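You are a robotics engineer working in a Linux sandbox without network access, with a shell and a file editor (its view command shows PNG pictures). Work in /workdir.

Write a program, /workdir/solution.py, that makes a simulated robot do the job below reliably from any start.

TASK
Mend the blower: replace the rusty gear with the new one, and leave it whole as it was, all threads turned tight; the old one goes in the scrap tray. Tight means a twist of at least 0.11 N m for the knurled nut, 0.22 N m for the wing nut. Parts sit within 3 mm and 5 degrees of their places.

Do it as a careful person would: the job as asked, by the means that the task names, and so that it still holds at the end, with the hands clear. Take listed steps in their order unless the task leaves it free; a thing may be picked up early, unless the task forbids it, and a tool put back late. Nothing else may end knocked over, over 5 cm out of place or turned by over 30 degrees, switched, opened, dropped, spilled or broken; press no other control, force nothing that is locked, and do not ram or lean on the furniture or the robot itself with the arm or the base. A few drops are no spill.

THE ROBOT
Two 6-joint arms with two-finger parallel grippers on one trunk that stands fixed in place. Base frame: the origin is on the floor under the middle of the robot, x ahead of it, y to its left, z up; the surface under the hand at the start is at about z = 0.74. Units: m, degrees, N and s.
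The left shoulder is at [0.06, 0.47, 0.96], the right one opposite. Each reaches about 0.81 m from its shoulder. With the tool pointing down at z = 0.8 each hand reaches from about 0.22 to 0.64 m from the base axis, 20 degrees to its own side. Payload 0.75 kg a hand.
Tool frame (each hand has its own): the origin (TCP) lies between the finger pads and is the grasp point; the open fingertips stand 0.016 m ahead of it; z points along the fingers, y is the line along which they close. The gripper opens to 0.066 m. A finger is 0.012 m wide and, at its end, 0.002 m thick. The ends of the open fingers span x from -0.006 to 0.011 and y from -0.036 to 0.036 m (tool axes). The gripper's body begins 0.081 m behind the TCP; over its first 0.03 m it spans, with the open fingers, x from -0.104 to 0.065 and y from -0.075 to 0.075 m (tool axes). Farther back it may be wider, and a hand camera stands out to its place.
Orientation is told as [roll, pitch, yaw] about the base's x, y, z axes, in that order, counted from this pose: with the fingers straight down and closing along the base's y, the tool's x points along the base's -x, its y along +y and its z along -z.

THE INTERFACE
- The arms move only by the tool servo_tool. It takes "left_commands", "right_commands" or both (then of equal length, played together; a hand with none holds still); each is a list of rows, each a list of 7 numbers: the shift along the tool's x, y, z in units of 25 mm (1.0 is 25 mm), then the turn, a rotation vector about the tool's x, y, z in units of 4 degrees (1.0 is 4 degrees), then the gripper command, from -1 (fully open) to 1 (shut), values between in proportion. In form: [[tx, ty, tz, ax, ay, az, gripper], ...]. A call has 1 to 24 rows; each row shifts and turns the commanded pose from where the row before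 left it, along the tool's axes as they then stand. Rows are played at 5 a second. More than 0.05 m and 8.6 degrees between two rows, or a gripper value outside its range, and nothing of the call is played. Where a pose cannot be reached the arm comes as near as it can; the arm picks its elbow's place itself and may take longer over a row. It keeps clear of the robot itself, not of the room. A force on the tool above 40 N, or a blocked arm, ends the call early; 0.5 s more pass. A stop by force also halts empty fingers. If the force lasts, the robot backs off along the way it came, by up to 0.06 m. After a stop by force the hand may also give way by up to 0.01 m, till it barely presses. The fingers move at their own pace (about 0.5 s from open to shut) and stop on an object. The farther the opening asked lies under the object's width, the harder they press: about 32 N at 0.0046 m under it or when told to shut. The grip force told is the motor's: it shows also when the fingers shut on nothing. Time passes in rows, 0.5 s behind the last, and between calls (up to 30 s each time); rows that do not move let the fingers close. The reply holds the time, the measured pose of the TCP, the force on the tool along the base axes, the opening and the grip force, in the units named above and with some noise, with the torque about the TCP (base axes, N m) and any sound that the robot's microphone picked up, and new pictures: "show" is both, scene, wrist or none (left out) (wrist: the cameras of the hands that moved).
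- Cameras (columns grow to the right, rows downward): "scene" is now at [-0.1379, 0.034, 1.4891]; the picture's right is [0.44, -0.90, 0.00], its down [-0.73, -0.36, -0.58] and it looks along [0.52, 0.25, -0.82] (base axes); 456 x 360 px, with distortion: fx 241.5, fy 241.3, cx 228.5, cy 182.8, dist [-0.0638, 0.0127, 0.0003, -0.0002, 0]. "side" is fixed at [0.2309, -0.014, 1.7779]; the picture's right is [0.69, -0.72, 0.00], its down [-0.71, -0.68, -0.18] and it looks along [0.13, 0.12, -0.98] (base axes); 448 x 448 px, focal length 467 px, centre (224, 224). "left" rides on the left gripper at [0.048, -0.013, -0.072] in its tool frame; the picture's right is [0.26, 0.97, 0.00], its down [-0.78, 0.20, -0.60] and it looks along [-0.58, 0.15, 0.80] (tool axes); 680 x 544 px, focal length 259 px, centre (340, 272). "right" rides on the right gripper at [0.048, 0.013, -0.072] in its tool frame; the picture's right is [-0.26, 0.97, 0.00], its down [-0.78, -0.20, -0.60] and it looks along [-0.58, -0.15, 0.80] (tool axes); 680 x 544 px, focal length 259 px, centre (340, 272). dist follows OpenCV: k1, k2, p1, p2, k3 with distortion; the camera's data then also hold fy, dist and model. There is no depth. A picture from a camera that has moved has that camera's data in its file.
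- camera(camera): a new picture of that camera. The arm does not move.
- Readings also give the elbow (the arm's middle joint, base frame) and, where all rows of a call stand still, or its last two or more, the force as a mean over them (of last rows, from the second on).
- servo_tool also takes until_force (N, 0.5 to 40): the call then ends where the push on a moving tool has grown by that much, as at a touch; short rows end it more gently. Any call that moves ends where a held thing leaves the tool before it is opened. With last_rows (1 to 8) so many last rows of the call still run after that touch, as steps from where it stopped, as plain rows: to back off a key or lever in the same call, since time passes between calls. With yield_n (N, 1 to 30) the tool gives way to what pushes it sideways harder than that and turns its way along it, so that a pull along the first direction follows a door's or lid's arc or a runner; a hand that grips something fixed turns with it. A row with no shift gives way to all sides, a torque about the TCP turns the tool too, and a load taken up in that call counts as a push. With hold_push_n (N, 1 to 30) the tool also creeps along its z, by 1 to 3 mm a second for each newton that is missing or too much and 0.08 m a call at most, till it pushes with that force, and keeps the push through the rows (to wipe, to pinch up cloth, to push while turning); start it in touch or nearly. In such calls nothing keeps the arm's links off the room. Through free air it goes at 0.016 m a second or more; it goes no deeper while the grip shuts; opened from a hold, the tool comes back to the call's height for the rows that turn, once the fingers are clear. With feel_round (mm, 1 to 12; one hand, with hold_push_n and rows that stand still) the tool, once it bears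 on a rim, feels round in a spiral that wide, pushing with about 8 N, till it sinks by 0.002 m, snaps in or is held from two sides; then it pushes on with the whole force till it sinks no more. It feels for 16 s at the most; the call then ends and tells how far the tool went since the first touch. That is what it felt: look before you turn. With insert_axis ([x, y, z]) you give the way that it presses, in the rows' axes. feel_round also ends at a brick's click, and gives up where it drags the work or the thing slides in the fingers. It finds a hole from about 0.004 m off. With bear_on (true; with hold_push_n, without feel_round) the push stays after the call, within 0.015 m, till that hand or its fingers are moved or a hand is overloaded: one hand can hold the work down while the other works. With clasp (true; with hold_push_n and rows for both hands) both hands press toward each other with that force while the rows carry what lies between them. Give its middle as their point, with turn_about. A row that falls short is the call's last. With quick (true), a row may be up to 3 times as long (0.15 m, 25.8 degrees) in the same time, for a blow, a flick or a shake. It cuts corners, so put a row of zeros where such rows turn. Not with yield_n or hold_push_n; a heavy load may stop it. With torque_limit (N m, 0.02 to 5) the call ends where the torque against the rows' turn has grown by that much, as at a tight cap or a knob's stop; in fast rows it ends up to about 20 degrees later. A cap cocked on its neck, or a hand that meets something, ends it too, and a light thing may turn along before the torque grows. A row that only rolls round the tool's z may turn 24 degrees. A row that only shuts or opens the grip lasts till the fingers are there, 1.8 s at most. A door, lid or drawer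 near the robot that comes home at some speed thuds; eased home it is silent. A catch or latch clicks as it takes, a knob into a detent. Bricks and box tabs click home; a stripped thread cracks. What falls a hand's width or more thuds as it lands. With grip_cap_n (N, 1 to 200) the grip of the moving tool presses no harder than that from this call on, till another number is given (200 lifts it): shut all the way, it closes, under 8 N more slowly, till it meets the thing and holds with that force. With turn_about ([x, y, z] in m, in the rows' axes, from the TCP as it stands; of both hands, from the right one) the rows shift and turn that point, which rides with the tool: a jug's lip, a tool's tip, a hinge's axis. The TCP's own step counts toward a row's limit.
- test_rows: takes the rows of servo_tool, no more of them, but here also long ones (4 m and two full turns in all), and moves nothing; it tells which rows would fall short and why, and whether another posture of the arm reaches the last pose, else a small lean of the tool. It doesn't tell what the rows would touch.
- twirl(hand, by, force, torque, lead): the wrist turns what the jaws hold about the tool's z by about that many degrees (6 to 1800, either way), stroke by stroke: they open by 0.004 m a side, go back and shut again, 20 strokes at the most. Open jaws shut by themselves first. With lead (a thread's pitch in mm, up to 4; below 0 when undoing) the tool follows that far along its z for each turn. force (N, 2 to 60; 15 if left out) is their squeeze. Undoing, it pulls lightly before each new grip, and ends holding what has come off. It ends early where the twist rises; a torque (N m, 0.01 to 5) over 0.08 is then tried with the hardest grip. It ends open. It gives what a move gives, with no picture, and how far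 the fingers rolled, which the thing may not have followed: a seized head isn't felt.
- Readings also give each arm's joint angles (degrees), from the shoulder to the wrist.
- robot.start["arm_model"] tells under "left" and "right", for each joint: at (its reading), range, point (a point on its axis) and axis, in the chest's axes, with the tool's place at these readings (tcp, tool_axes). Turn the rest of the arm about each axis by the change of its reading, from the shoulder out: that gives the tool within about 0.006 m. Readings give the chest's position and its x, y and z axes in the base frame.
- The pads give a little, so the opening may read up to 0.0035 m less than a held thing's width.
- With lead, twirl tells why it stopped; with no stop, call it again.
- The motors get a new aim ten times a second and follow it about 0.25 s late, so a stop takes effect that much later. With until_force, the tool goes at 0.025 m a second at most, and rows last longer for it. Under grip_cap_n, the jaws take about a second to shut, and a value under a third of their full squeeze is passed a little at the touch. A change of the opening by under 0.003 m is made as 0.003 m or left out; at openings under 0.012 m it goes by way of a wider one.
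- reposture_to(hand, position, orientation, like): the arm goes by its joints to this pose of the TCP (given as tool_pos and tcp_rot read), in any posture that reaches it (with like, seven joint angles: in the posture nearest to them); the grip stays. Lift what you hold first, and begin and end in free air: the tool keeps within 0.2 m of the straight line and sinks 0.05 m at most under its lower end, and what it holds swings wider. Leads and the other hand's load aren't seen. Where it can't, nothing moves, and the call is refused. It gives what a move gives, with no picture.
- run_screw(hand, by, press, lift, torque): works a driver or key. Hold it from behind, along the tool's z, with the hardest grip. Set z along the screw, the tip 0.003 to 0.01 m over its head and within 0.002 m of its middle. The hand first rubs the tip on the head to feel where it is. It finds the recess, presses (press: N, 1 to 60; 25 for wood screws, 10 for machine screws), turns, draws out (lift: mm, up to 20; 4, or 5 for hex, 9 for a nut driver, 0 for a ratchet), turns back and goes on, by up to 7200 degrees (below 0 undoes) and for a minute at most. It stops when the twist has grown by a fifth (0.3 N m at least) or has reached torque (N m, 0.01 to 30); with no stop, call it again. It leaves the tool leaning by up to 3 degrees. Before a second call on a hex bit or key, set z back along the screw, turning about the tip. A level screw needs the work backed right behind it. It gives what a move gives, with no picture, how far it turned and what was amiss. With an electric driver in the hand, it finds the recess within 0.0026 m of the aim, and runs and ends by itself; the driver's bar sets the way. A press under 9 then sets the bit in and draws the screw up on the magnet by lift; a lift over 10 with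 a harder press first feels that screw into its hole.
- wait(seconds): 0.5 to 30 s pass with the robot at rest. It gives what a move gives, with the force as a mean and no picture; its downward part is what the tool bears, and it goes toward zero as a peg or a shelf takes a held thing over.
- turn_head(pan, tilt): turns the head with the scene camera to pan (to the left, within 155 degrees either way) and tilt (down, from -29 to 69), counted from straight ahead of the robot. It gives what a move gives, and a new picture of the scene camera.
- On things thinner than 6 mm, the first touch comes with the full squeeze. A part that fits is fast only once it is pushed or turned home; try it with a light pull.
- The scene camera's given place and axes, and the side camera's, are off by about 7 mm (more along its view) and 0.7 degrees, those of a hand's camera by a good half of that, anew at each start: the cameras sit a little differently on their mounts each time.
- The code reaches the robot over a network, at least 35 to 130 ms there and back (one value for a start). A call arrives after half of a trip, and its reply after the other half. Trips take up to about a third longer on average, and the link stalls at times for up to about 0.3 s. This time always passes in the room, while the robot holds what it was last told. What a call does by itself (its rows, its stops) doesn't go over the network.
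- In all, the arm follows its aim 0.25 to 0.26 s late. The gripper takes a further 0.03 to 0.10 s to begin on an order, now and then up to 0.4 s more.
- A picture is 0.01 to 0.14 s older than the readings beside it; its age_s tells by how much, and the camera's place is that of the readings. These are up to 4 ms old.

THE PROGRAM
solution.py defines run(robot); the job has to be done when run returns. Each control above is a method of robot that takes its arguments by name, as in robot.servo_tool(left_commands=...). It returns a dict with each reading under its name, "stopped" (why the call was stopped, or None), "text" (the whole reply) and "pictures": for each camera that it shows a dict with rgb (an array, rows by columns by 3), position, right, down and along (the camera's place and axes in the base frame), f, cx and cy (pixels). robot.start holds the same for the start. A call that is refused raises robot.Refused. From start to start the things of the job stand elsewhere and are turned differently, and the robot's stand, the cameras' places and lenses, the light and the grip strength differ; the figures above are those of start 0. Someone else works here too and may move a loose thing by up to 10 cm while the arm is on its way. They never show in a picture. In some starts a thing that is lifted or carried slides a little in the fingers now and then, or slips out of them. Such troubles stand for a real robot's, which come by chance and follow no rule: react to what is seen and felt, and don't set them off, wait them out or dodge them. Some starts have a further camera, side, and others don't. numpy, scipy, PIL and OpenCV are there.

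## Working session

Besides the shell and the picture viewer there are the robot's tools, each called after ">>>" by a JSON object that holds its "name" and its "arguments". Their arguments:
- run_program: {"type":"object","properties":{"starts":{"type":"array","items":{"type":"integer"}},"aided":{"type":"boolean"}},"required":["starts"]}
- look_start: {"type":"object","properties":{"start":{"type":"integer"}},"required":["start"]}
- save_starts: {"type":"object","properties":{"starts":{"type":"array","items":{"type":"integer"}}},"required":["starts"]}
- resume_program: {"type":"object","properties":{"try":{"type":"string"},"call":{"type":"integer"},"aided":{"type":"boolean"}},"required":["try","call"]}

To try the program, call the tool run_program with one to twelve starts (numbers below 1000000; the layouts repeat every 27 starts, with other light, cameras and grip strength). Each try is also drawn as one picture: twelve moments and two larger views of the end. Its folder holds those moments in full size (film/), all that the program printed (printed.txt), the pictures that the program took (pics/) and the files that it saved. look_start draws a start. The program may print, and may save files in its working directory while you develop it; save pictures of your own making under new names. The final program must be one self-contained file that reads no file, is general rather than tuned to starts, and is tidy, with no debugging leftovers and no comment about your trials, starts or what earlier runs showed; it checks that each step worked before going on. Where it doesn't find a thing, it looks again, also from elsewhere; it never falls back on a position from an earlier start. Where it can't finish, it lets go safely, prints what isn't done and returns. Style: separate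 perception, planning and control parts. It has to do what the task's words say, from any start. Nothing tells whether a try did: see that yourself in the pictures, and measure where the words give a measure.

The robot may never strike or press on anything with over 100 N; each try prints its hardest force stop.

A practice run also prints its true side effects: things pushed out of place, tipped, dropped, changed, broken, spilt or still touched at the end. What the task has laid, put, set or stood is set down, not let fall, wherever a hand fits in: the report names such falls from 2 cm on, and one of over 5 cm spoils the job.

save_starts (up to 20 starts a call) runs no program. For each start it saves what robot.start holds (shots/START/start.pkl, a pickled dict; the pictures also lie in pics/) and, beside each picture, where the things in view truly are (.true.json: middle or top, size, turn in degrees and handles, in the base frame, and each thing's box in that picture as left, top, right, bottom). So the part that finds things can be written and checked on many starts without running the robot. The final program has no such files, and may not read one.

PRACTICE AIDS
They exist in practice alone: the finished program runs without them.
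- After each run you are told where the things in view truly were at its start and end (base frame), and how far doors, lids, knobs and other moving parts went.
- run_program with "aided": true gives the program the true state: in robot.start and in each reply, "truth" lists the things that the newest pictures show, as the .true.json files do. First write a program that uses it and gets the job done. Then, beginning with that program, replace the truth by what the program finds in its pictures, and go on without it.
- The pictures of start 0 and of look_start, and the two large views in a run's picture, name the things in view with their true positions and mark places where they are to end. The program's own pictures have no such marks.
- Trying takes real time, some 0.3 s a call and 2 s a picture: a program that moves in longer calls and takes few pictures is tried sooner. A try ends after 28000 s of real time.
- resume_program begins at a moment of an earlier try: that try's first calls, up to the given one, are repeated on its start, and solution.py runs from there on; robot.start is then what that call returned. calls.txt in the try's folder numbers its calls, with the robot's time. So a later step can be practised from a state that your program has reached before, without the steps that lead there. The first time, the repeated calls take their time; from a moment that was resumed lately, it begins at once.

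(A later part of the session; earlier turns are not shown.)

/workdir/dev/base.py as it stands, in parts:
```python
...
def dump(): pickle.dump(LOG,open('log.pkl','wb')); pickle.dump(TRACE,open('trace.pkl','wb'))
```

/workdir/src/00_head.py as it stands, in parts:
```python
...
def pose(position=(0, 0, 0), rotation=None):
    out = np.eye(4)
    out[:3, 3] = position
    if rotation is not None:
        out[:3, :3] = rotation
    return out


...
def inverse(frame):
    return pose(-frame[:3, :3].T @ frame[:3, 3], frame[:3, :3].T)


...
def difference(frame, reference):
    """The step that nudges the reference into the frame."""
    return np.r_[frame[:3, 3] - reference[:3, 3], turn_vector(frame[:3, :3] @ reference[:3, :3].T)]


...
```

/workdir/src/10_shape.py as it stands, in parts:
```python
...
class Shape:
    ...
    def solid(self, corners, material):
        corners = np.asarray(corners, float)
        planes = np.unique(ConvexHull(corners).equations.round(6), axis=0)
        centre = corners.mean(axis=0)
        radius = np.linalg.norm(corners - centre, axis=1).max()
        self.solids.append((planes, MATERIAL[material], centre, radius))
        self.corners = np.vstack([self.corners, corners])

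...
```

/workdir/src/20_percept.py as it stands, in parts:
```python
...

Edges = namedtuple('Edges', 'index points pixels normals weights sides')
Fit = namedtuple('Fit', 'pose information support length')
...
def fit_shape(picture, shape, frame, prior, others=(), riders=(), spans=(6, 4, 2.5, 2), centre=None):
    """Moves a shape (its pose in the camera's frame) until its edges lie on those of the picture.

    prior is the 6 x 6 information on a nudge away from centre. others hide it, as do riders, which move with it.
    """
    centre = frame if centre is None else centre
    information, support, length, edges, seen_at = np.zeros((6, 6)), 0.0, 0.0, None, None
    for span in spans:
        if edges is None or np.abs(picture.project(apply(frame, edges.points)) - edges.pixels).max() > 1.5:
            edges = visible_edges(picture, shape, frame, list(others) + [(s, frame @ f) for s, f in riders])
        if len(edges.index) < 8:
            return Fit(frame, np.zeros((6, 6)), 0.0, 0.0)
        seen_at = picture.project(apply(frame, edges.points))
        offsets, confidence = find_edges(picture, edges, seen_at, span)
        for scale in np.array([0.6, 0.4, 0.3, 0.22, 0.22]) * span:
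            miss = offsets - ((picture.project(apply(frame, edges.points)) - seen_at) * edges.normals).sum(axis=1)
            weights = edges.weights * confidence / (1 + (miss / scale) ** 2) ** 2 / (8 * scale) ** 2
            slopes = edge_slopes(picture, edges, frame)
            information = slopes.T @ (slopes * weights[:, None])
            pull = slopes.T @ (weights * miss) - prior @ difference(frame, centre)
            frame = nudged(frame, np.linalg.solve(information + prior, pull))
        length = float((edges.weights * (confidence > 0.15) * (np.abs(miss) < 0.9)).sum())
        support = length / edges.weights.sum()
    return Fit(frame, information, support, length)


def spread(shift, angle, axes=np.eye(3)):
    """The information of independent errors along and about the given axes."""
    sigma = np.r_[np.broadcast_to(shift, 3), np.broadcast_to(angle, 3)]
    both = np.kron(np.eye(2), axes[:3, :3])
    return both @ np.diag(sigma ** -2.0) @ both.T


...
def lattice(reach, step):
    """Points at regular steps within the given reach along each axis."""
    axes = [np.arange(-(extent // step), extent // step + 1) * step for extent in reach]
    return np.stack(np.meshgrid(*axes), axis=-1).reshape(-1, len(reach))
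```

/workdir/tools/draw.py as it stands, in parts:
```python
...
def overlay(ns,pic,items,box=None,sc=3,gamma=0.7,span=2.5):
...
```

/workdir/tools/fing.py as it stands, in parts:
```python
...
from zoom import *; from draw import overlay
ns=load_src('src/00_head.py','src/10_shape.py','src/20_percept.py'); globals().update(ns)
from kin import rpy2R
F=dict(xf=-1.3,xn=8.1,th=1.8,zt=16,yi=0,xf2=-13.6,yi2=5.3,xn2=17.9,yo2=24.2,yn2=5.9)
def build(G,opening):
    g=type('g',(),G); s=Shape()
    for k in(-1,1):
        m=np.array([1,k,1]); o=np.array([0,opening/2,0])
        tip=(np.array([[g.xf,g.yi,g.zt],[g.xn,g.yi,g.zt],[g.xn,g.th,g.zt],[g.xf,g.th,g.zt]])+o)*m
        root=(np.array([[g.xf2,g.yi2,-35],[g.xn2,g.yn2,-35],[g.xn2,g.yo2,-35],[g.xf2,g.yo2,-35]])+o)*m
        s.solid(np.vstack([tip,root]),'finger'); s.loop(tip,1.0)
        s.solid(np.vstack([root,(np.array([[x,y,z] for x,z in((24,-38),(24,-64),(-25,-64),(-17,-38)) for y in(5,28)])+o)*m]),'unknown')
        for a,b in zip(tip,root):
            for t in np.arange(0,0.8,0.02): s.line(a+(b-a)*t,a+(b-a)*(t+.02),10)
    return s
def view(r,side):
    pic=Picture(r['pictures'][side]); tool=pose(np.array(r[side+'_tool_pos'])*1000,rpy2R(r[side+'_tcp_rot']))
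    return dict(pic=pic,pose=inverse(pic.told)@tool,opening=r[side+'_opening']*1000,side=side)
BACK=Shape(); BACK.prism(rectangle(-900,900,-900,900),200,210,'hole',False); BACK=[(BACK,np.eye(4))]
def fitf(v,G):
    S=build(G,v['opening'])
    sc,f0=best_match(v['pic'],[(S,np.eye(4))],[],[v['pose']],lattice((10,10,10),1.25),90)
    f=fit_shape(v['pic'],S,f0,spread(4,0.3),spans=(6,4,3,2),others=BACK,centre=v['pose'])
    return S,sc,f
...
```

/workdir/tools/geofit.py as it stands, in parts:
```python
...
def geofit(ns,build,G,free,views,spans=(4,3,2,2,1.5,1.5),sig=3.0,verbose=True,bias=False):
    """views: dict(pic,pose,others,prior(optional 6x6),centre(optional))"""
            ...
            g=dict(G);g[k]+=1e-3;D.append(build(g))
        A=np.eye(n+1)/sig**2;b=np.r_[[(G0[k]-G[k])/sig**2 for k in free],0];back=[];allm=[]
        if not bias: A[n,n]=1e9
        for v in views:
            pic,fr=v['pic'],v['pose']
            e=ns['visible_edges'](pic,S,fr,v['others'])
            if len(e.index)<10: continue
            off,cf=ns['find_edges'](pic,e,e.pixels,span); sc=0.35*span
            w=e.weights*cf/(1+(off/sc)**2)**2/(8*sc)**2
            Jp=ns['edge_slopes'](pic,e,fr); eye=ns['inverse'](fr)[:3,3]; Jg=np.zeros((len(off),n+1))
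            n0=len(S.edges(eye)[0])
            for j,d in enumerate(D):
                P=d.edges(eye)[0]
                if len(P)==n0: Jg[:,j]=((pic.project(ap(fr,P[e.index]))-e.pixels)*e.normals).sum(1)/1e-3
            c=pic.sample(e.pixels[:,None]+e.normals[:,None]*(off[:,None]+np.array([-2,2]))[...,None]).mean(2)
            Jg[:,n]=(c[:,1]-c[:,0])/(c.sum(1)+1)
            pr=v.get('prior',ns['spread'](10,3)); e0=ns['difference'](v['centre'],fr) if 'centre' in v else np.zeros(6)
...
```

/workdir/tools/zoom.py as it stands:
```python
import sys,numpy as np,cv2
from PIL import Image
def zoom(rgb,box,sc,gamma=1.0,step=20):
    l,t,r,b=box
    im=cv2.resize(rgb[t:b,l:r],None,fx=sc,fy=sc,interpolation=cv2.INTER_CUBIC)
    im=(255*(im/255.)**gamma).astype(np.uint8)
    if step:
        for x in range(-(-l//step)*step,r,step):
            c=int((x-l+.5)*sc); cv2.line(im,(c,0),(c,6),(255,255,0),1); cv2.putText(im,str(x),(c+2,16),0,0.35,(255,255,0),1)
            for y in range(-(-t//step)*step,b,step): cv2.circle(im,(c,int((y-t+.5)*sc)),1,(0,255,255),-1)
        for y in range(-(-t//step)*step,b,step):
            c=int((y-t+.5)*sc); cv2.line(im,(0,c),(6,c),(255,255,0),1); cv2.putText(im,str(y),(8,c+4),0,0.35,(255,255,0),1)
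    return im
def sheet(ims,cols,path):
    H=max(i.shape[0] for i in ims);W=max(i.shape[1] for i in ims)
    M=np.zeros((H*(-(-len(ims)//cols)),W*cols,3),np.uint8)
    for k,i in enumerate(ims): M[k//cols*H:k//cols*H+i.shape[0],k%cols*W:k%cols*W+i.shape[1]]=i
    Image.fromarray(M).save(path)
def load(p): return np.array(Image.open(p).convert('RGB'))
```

View /workdir/out/a.png

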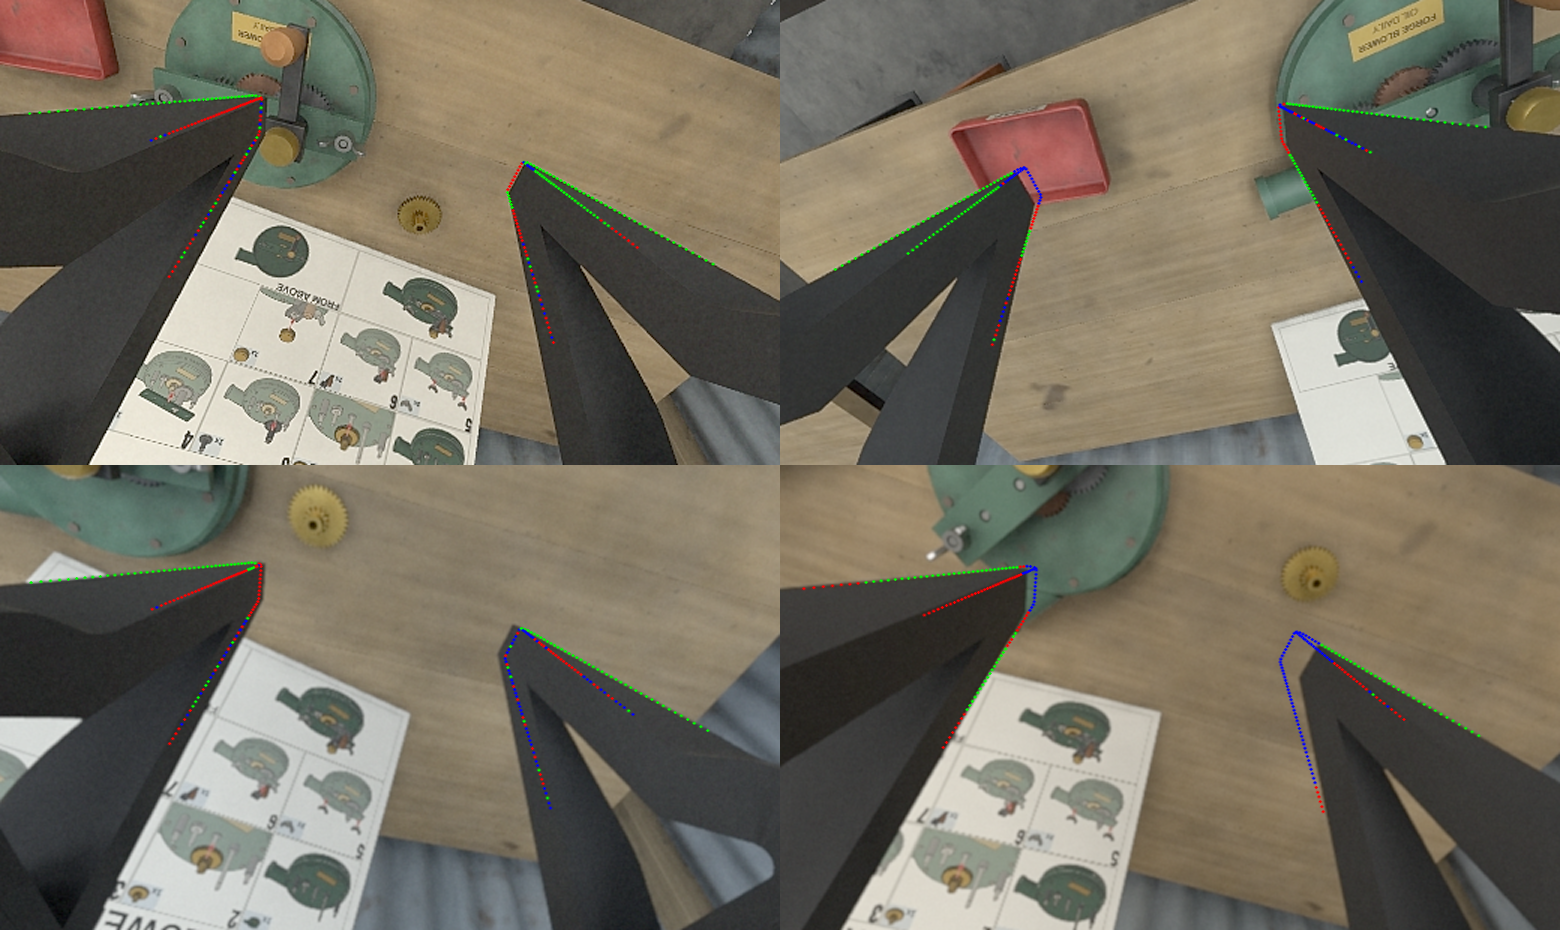

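```bash
cd /workdir; python - <<'E'
s=open('src/10_shape.py').read()
s=s.replace("        self.corners = np.vstack([self.corners, corners])","        if material != 'unknown':\n            self.corners = np.vstack([self.corners, corners])")
open('src/10_shape.py','w').write(s)
s=open('tools/fing.py').read()
s=s.replace("def build(G,opening):","def build(G,opening,part=1.0):")
s=s.replace("        s.solid(np.vstack([tip,root]),'finger')","        if part<1: root=tip+(root-tip)*part\n        s.solid(np.vstack([tip,root]),'finger')")
s=s.replace("[(S,np.eye(4))]","[(build(G,v['opening'],0.35),np.eye(4))]").replace("lattice((10,10,10),1.25),90","lattice((12,12,14),1.0),70")
s=s.replace("        for a,b in zip(tip,root):\n","        for a,b in zip(tip[[0,2]],root[[0,2]]):\n")
open('tools/fing.py','w').write(s)
E
cat > /tmp/a.py <<'E'
import sys; sys.path.insert(0,'/workdir/tools')
from fing import *
from geofit import geofit
V=[]
for st in range(27):
    r=pickle.load(open(f'shots/{st}/start.pkl','rb'))
    for side in('left','right'):
        v=view(r,side); v['centre']=v['pose']; S,sc,f=fitf(v,F); v['pose']=f.pose; v['others']=BACK; v['prior']=spread(4,0.4); v['st']=st
        print(st,side[0],np.round(difference(f.pose,v['centre'])[:3],1),round(sc,2),round(f.support,2),end=' | ')
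        if f.support>0.3: V.append(v)
G=geofit(ns,lambda g:build(g,66),F,['xf','xn','th','xf2','yo2'],V,spans=(6,5,4,3,3,2,2,2))
D=np.array([difference(inverse(v['pose']),inverse(v['centre'])) for v in V]); print(D.mean(0),D.std(0)); print(np.round([v['support'] for v in V],2))
pickle.dump(G,open('out/FG.pkl','wb'))
sheet([overlay(ns,v['pic'],[(build(G,66),v['pose'],BACK)],(80,130,600,440),1.5) for v in V if (v['st'],v['side']) in((4,'left'),(3,'right'),(5,'left'),(11,'left'))],2,'out/a.png')
E
python /tmp/a.py
```

```text
0 l [ 0.5 -4.9 -2.6] 0.72 0.59 | 0 r [ 2.6 -2.2  0.5] 0.74 0.55 | 1 l [-3.5  1.2 -0.5] 0.78 0.63 | 1 r [ 2.5 -3.9 -1. ] 0.72 0.58 | 2 l [-3.2 -1.8 -0.9] 0.75 0.57 | 2 r [-0.2 -3.3 -1.2] 0.67 0.64 | 3 l [ 1.5 -1.8 -0.9] 0.81 0.63 | 3 r [-4.9  0.1  0.7] 0.72 0.61 | 4 l [ 0.4 -1.6 -1.2] 0.73 0.65 | 4 r [ 5.  -0.2  0. ] 0.65 0.63 | 5 l [-0.  -1.1 -1.2] 0.78 0.59 | 5 r [ 3.1 -1.  -1. ] 0.72 0.51 | 6 l [-1.  -4.3 -0.7] 0.7 0.5 | 6 r [ 0.9 -0.7 -1.3] 0.7 0.58 | 7 l [-0.2 -0.4  0.3] 0.76 0.55 | 7 r [-1.  -3.2 -0.8] 0.68 0.58 | 8 l [-1.1 -1.6 -0.5] 0.79 0.56 | 8 r [ 2.8 -1.  -0.3] 0.73 0.52 | 9 l [1.2 0.7 0.3] 0.75 0.61 | 9 r [-4.6  1.2  0.3] 0.73 0.61 | 10 l [0.  1.8 0.9] 0.81 0.53 | 10 r [ 3.9  1.6 -0.5] 0.65 0.39 | 11 l [-1.4 -0.1  0.4] 0.72 0.5 | 11 r [3.9 0.8 1.3] 0.71 0.57 | 12 l [-3.4 -2.  -0.5] 0.72 0.71 | 12 r [-0.9 -0.6 -1.2] 0.7 0.57 | 13 l [ 0.7 -2.6 -1.3] 0.78 0.56 | 13 r [ 3.2  4.  -0.3] 0.72 0.55 | 14 l [ 4.5 -3.3 -1. ] 0.79 0.6 | 14 r [1.9 2.8 1.1] 0.72 0.65 | 15 l [-0.3  0.2  0.1] 0.73 0.56 | 15 r [-0.2 -0.  -0.8] 0.75 0.51 | 16 l [ 0.8 -0.4  1.8] 0.77 0.72 | 16 r [ 1.5 -2.6  0.8] 0.69 0.59 | 17 l [-3.3 -0.7  1.1] 0.8 0.52 | 17 r [-2.4 -3.  -0.8] 0.83 0.51 | 18 l [-2.9 -0.2  0. ] 0.78 0.55 | 18 r [ 1.7 -1.7 -2.3] 0.64 0.67 | 19 l [0.1 1.4 1.7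] 0.75 0.57 | 19 r [-5.4  2.4  1.6] 0.65 0.63 | 20 l [-2.9  2.6  0.9] 0.77 0.59 | 20 r [1.2 1.8 1.8] 0.7 0.68 | 21 l [-3.  -0.6 -0.1] 0.74 0.56 | 21 r [0.5 0.5 0.8] 0.73 0.61 | 22 l [-0.8  4.4  1.9] 0.79 0.54 | 22 r [ 3.  -1.2 -0.9] 0.72 0.57 | 23 l [ 0.1 -2.4 -0. ] 0.79 0.53 | 23 r [-3.3 -1.1 -0.1] 0.72 0.59 | 24 l [-2.8 -0.9 -0.1] 0.75 0.56 | 24 r [1.  4.8 0.2] 0.67 0.66 | 25 l [-0.8 -1.6  0.1] 0.79 0.59 | 25 r [-3.5 -2.1 -0.9] 0.7 0.52 | 26 l [1.1 1.2 0.1] 0.74 0.56 | 26 r [-0.  -1.   0.3] 0.73 0.52 | span 6 median 0.711 support 0.54 bias 0.0
span 5 median 0.551 support 0.568 bias 0.0
span 4 median 0.466 support 0.579 bias 0.0
span 3 median 0.376 support 0.588 bias -0.0
span 3 median 0.337 support 0.589 bias -0.0
span 2 median 0.278 support 0.605 bias -0.0
span 2 median 0.244 support 0.604 bias -0.0
span 2 median 0.243 support 0.607 bias -0.0
xf=-2.54(0.38), xn=7.83(0.34), th=1.39(0.56), xf2=-14.11(0.47), yo2=24.42(0.93)
[-0.51568687  0.16367353 -0.10658905  0.0034523   0.00400431 -0.00686723] [2.20545009 2.40690317 0.97913907 0.03817934 0.05602124 0.07617338]
[0.58 0.61 0.68 0.58 0.62 0.73 0.61 0.59 0.66 0.67 0.57 0.59 0.6  0.61
 0.58 0.56 0.65 0.51 0.67 0.69 0.56 0.39 0.55 0.62 0.7  0.54 0.58 0.53
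 0.57 0.66 0.64 0.54 0.73 0.68 0.65 0.6  0.56 0.66 0.54 0.68 0.58 0.7
 0.55 0.65 0.56 0.63 0.61 0.58 0.61 0.63 0.58 0.6  0.55 0.58]
```

View /workdir/out/a.png

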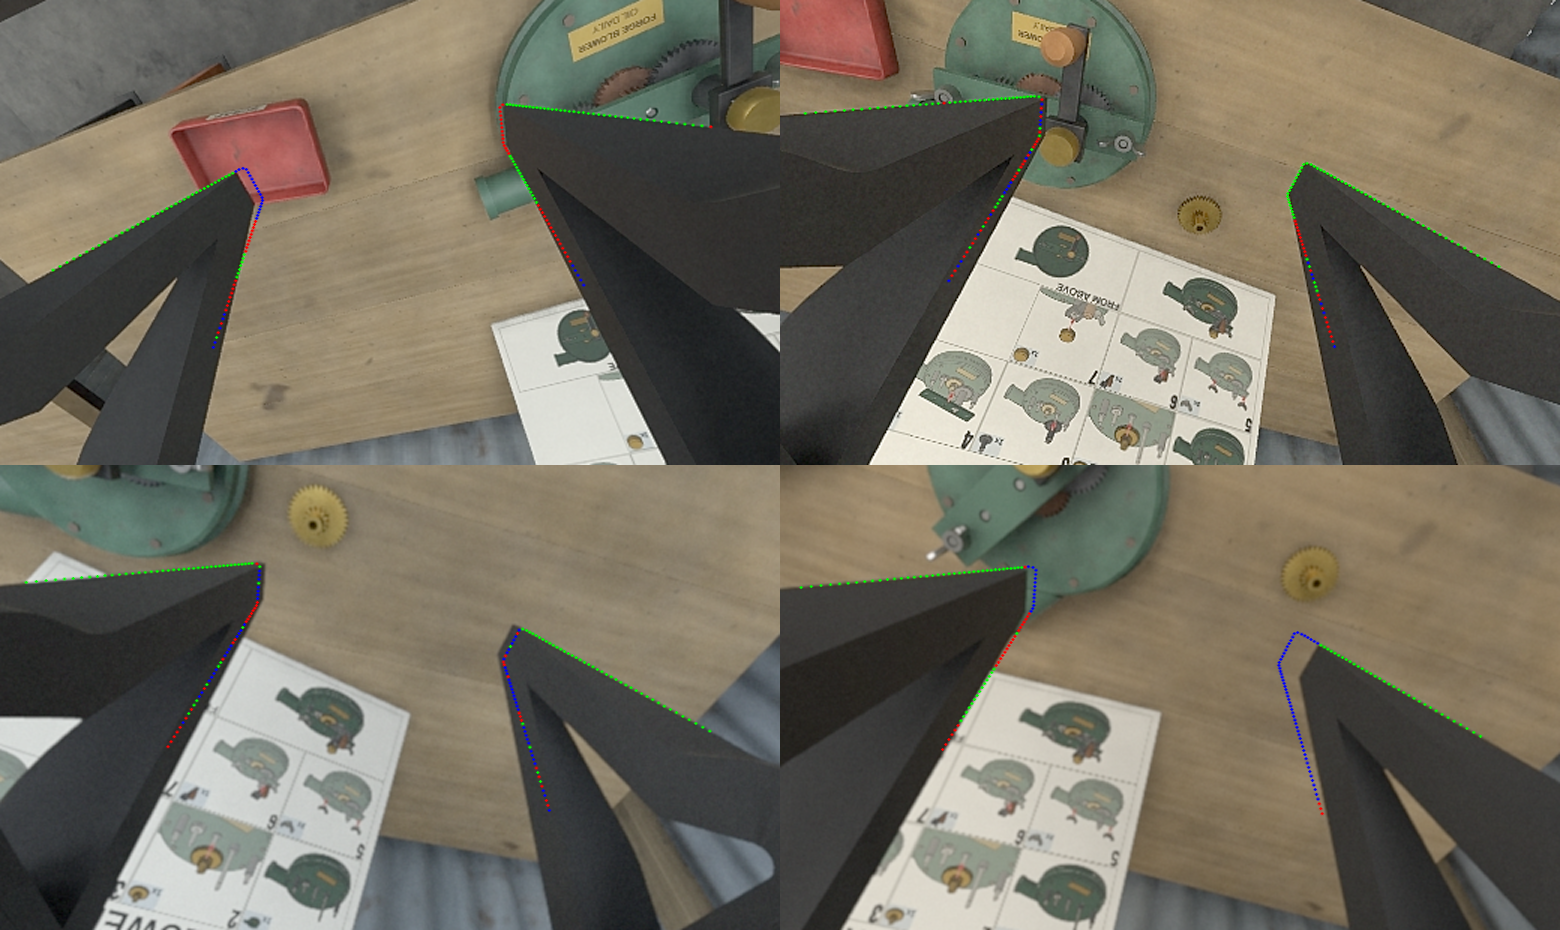

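```bash
cd /workdir; python - <<'E'
s=open('src/20_percept.py').read()
s=s.replace("/ (1 + (miss / scale) ** 2) ** 2 / (8 * scale) ** 2","/ (1 + (miss / scale) ** 2) ** 2 / EDGE_VARIANCE")
s=s.replace("np.linalg.solve(information + prior, pull)","np.linalg.solve(information + prior * (1 + scale ** 2), pull)")
s=s.replace("Edges = namedtuple","EDGE_VARIANCE = 6.0\nEdges = namedtuple")
open('src/20_percept.py','w').write(s)
s=open('tools/geofit.py').read()
s=s.replace("/(8*sc)**2","/6.0").replace("x*1.3","x").replace(")*1.3)","))")
open('tools/geofit.py','w').write(s)
E
sed -i "s/spans=(6,5,4,3,3,2,2,2)/spans=(8,8,6,6,5,4,3,3,2,2,2)/" /tmp/a.py; python /tmp/a.py | cut -c1-600
```

```text
0 l [ 1.6 -5.8  0.6] 0.72 0.56 | 0 r [ 2.4 -2.4  1.3] 0.74 0.59 | 1 l [-3.5  1.2 -0.5] 0.78 0.63 | 1 r [ 3.1 -3.1 -3.6] 0.72 0.6 | 2 l [-3.6 -1.4 -2.2] 0.75 0.58 | 2 r [-0.5 -3.5 -0.4] 0.67 0.69 | 3 l [ 1.2 -4.7  7.6] 0.81 0.62 | 3 r [-5.1  0.2  0.4] 0.72 0.6 | 4 l [ 1.  -3.3  4.6] 0.73 0.65 | 4 r [ 5.4 -1.6  4.2] 0.65 0.58 | 5 l [-0.2 -3.1  4.7] 0.78 0.66 | 5 r [ 4.  -2.1  2.2] 0.72 0.6 | 6 l [-2.3 -6.5  3.6] 0.7 0.69 | 6 r [ 1.2 -0.4 -2.2] 0.7 0.6 | 7 l [ 0.2  1.7 -6. ] 0.76 0.57 | 7 r [-1.8 -1.1 -6.6] 0.68 0.56 | 8 l [-0.6 -2.8  3.6] 0.79 0.74 | 8 r [ 2.7 -2.6  5. ] 0.73 0.59 | 9 l [ 0.9 -1
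span 8 median 0.251 support 0.688 bias -0.0
span 6 median 0.099 support 0.978 bias -0.0
span 6 median 0.082 support 0.98 bias -0.0
span 5 median 0.082 support 0.981 bias -0.0
span 4 median 0.082 support 0.982 bias -0.0
span 3 median 0.082 support 0.984 bias -0.0
span 3 median 0.082 support 0.983 bias -0.0
span 2 median 0.082 support 0.985 bias -0.0
span 2 median 0.083 support 0.985 bias -0.0
span 2 median 0.083 support 0.985 bias -0.0
xf=-2.16(0.17), xn=7.69(0.17), th=2.06(0.20), xf2=-20.85(0.16), yo2=24.64(0.51)
[-0.03769284  0.27641898 -1.46165314  0.03363858  0.00415866  0.0241272 ] [3.13542753 2.60236624 4.51448126 0.19554074 0.15999444 0.28035636]
[0.97 0.99 1.   0.99 1.   1.   0.99 0.98 1.   0.97 0.99 1.   0.98 0.99
 0.99 0.98 0.99 1.   0.95 1.   1.   0.97 1.   0.95 1.   0.96 1.   1.
 1.   0.99 0.93 0.99 1.   0.96 1.   1.   0.99 1.   0.96 0.97 1.   0.98
 1.   0.97 1.   0.99 1.   1.   1.   0.99 1.   0.98 0.89 0.98]
```

View /workdir/out/a.png

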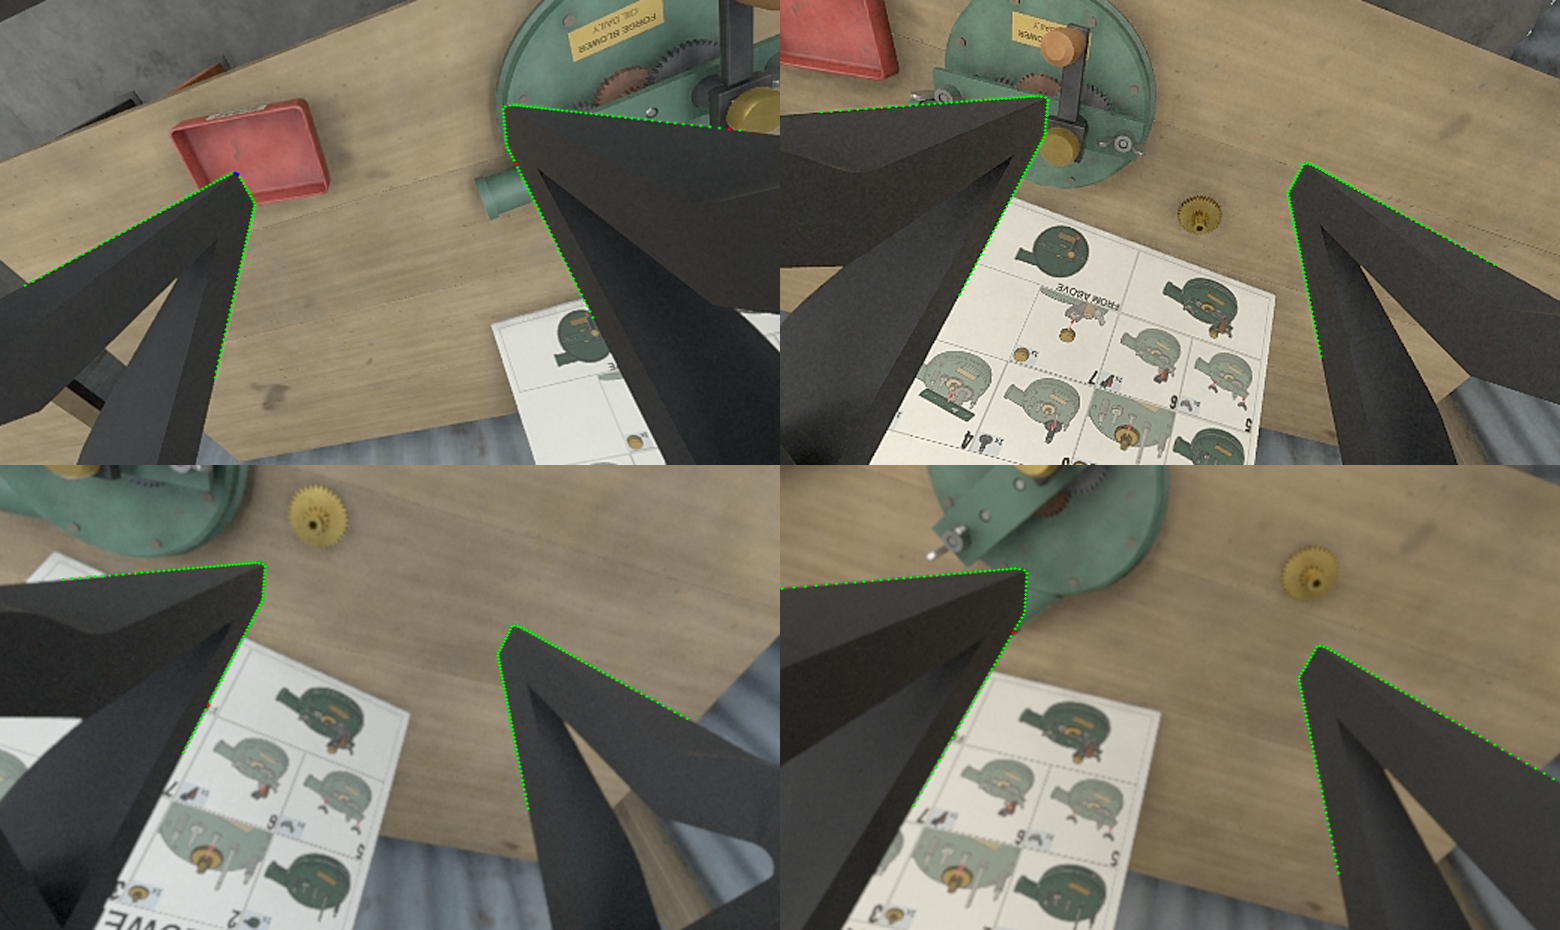

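```bash
cd /workdir; cat > /tmp/a.py <<'E'
import sys; sys.path.insert(0,'/workdir/tools')
from fing import *
from geofit import geofit
F=pickle.load(open('out/FG.pkl','rb'))
V=[]
for st in range(27):
    r=pickle.load(open(f'shots/{st}/start.pkl','rb'))
    for side in('left','right'):
        v=view(r,side); v['centre']=v['pose']; S,sc,f=fitf(v,F); v['pose']=f.pose; v['others']=BACK; v['prior']=spread(4,0.4); v['st']=st
        if f.support>0.8: V.append(v)
print(len(V))
G=geofit(ns,lambda g:build(g,66),F,['xf','xn','th','xf2','yo2','yi2','xn2'],V,spans=(3,2,2,2),sig=10)
D=np.array([difference(inverse(v['pose']),inverse(v['centre'])) for v in V]); print(D.mean(0).round(2),D.std(0).round(2))
pickle.dump(G,open('out/FG.pkl','wb'))
for run,ids,side in(('005_start4',range(2,7),'left'),('005_start4',range(40,45),'right'),('005_start2',range(2,7),'left')):
    L=pickle.load(open(f'runs/{run}/log.pkl','rb'))
    for i in ids:
        v=view(L[i],side); S,sc,f=fitf(v,G); print(run,side,v['opening'],difference(inverse(f.pose),inverse(v['pose'])).round(2),round(f.support,2))
E
python /tmp/a.py
```

```text
54
span 3 median 0.105 support 0.987 bias -0.0
span 2 median 0.077 support 0.986 bias -0.0
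span 2 median 0.077 support 0.986 bias -0.0
span 2 median 0.077 support 0.987 bias -0.0
xf=-2.24(0.54), xn=7.66(0.55), th=1.88(0.20), xf2=-19.96(0.63), yo2=23.42(0.69), yi2=4.80(0.17), xn2=18.20(0.58)
[-0.03  0.14 -1.74  0.04  0.   -0.01] [3.14 2.6  4.68 0.2  0.16 0.22]
005_start4 left 66.10000000000001 [-1.26 -0.76 -2.12  0.19 -0.16 -0.2 ] 1.0
005_start4 left 50.0 [-1.28 -0.24 -2.21  0.26 -0.1  -0.26] 1.0
005_start4 left 32.9 [-1.5  -0.12 -1.89  0.22 -0.05 -0.22] 0.99
005_start4 left 17.1 [-1.67 -0.23 -1.51  0.19 -0.   -0.16] 0.88
005_start4 left 0.0 [-1.51 -0.19 -0.61  0.1  -0.01 -0.04] 0.98
005_start4 right 66.10000000000001 [ 0.87 -4.73  0.22  0.01 -0.04  0.15] 0.98
005_start4 right 66.10000000000001 [ 0.91 -4.21 -0.01  0.04 -0.04  0.14] 0.97
005_start4 right 66.10000000000001 [ 0.9  -3.78  0.06  0.05  0.01  0.15] 0.99
005_start4 right 66.10000000000001 [ 1.79 -2.29 -3.33 -0.11  0.08  0.26] 0.72
005_start4 right 66.10000000000001 [ 0.89 -3.79 -0.23  0.04 -0.    0.17] 0.99
005_start2 left 66.0 [-2.21  4.65  2.34 -0.1   0.02  0.28] 1.0
005_start2 left 50.0 [-2.4   4.8   2.43 -0.14  0.08  0.26] 0.99
005_start2 left 33.0 [-2.59  4.76  2.48 -0.11  0.14  0.16] 1.0
005_start2 left 17.0 [-2.49  4.71  2.28 -0.05  0.14  0.04] 0.99
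005_start2 left 0.0 [-0.07  5.16 -0.31  0.01  0.04 -0.01] 0.53
```

```bash
cd /workdir; cat > /tmp/a.py <<'E'
import sys; sys.path.insert(0,'/workdir/tools')
from fing import *
G=pickle.load(open('out/FG.pkl','rb'))
for run,ids,side in(('005_start4',list(range(0,20,1)),'left'),('005_start4',[0,1]+list(range(40,46)),'right')):
    L=pickle.load(open(f'runs/{run}/log.pkl','rb'))
    for i in ids:
        v=view(L[i],side); S,sc,f=fitf(v,G); print(i,side,round(v['opening'],1),inverse(v['pose'])[:3,3].round(2),inverse(f.pose)[:3,3].round(2),f.pose[:3,3].round(2),round(f.support,2),L[i][side+'_tcp_rot'])
E
python /tmp/a.py
```

```text
0 left 66.1 [ 48.37 -12.68 -71.26] [ 46.91 -13.36 -73.24] [ 1.1  -4.59 87.87] 1.0 [0.5, 0.3, 0.0]
1 left 66.1 [ 48.37 -12.68 -71.26] [ 46.91 -13.36 -73.24] [ 1.1  -4.59 87.87] 1.0 [0.5, 0.3, 0.0]
2 left 66.1 [ 48.19 -12.69 -71.12] [ 46.93 -13.45 -73.23] [ 1.11 -4.61 87.88] 1.0 [0.0, 0.1, 3.5]
3 left 50.0 [ 48.1  -13.06 -70.9 ] [ 46.82 -13.3  -73.11] [ 1.07 -4.57 87.71] 1.0 [0.0, 0.0, 3.9]
4 left 32.9 [ 48.06 -13.24 -70.78] [ 46.56 -13.35 -72.67] [ 1.06 -4.46 87.22] 0.99 [0.0, -0.1, 3.8]
5 left 17.1 [ 48.17 -12.9  -71.16] [ 46.5  -13.13 -72.67] [ 0.95 -4.41 87.15] 0.88 [-0.2, 0.0, 3.9]
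6 left 0.0 [ 48.18 -13.   -71.16] [ 46.67 -13.19 -71.77] [ 0.93 -3.76 86.53] 0.98 [-0.2, 0.0, 3.9]
7 left 65.5 [ 48.36 -12.79 -71.16] [ 46.84 -13.32 -72.99] [ 1.07 -4.56 87.62] 0.99 [-0.2, 0.0, 3.9]
8 left 65.5 [ 48.32 -12.74 -71.18] [ 46.8  -13.36 -72.95] [ 1.09 -4.54 87.57] 1.0 [-0.4, -0.2, 4.0]
9 left 65.5 [ 48.35 -12.75 -71.04] [ 46.83 -13.33 -72.96] [ 1.1  -4.53 87.59] 1.0 [-0.2, -0.1, -35.9]
10 left 65.5 [ 48.55 -12.65 -70.8 ] [ 46.85 -13.27 -72.94] [ 1.08 -4.52 87.58] 0.98 [0.0, 0.0, -75.9]
11 left 65.5 [ 48.27 -12.79 -71.16] [ 46.81 -13.44 -72.98] [ 1.12 -4.55 87.62] 0.96 [-0.2, 0.0, -115.9]
12 left 65.5 [ 48.16 -12.85 -71.12] [ 46.8  -13.47 -73.06] [ 1.13 -4.56 87.67] 1.0 [-0.2, -0.2, -156.0]
13 left 65.5 [ 48.27 -12.58 -71.12] [ 46.81 -13.37 -73.  ] [ 1.11 -4.55 87.62] 0.96 [0.1, 0.0, -116.3]
14 left 65.5 [ 48.45 -12.97 -70.92] [ 46.78 -13.31 -72.97] [ 1.08 -4.5  87.57] 0.97 [0.0, 0.1, -76.1]
15 left 65.5 [ 48.51 -12.56 -71.22] [ 46.82 -13.35 -72.96] [ 1.1  -4.53 87.59] 0.99 [0.0, 0.1, -36.4]
16 left 65.5 [ 48.22 -12.81 -71.12] [ 46.82 -13.34 -72.96] [ 1.08 -4.55 87.58] 1.0 [0.0, 0.1, 3.6]
17 left 65.5 [ 48.4  -12.94 -71.3 ] [ 46.79 -13.5  -72.95] [ 1.1  -4.53 87.59] 1.0 [0.0, 0.0, 43.5]
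18 left 65.5 [ 48.34 -12.87 -71.21] [ 46.8  -13.47 -73.03] [ 1.1  -4.57 87.65] 0.99 [0.1, -0.1, 83.7]
19 left 65.5 [ 48.02 -12.78 -71.3 ] [ 46.84 -13.33 -72.97] [ 1.09 -4.54 87.6 ] 1.0 [0.3, 0.2, 43.9]
0 right 66.1 [ 47.78  13.5  -72.44] [ 48.78   8.8  -72.66] [ 4.18 -3.74 87.78] 0.96 [-0.7, 0.4, 0.1]
1 right 66.1 [ 47.78  13.5  -72.44] [ 48.78   8.8  -72.66] [ 4.18 -3.74 87.78] 0.96 [-0.7, 0.4, 0.1]
40 right 66.1 [ 47.92  13.52 -72.89] [ 48.78   8.79 -72.67] [ 4.18 -3.75 87.79] 0.98 [0.4, -0.1, 3.8]
41 right 66.1 [ 47.87  12.93 -72.69] [ 48.77   8.72 -72.7 ] [ 4.16 -3.75 87.8 ] 0.97 [0.2, -0.4, 48.6]
42 right 66.1 [ 47.9   12.44 -72.76] [ 48.8    8.66 -72.69] [ 4.2  -3.75 87.8 ] 0.99 [-0.1, -0.4, 93.6]
43 right 66.1 [ 48.12  12.05 -72.42] [ 49.91   9.76 -75.75] [ 3.42 -4.35 91.07] 0.72 [-0.3, -0.3, 138.8]
44 right 66.1 [ 47.9   12.43 -72.48] [ 48.79   8.63 -72.71] [ 4.21 -3.75 87.8 ] 0.99 [-0.2, -0.4, 94.2]
45 right 66.1 [ 47.55  12.84 -72.53] [ 48.77   8.73 -72.67] [ 4.2  -3.73 87.77] 0.99 [1.1, 0.9, 94.1]
```

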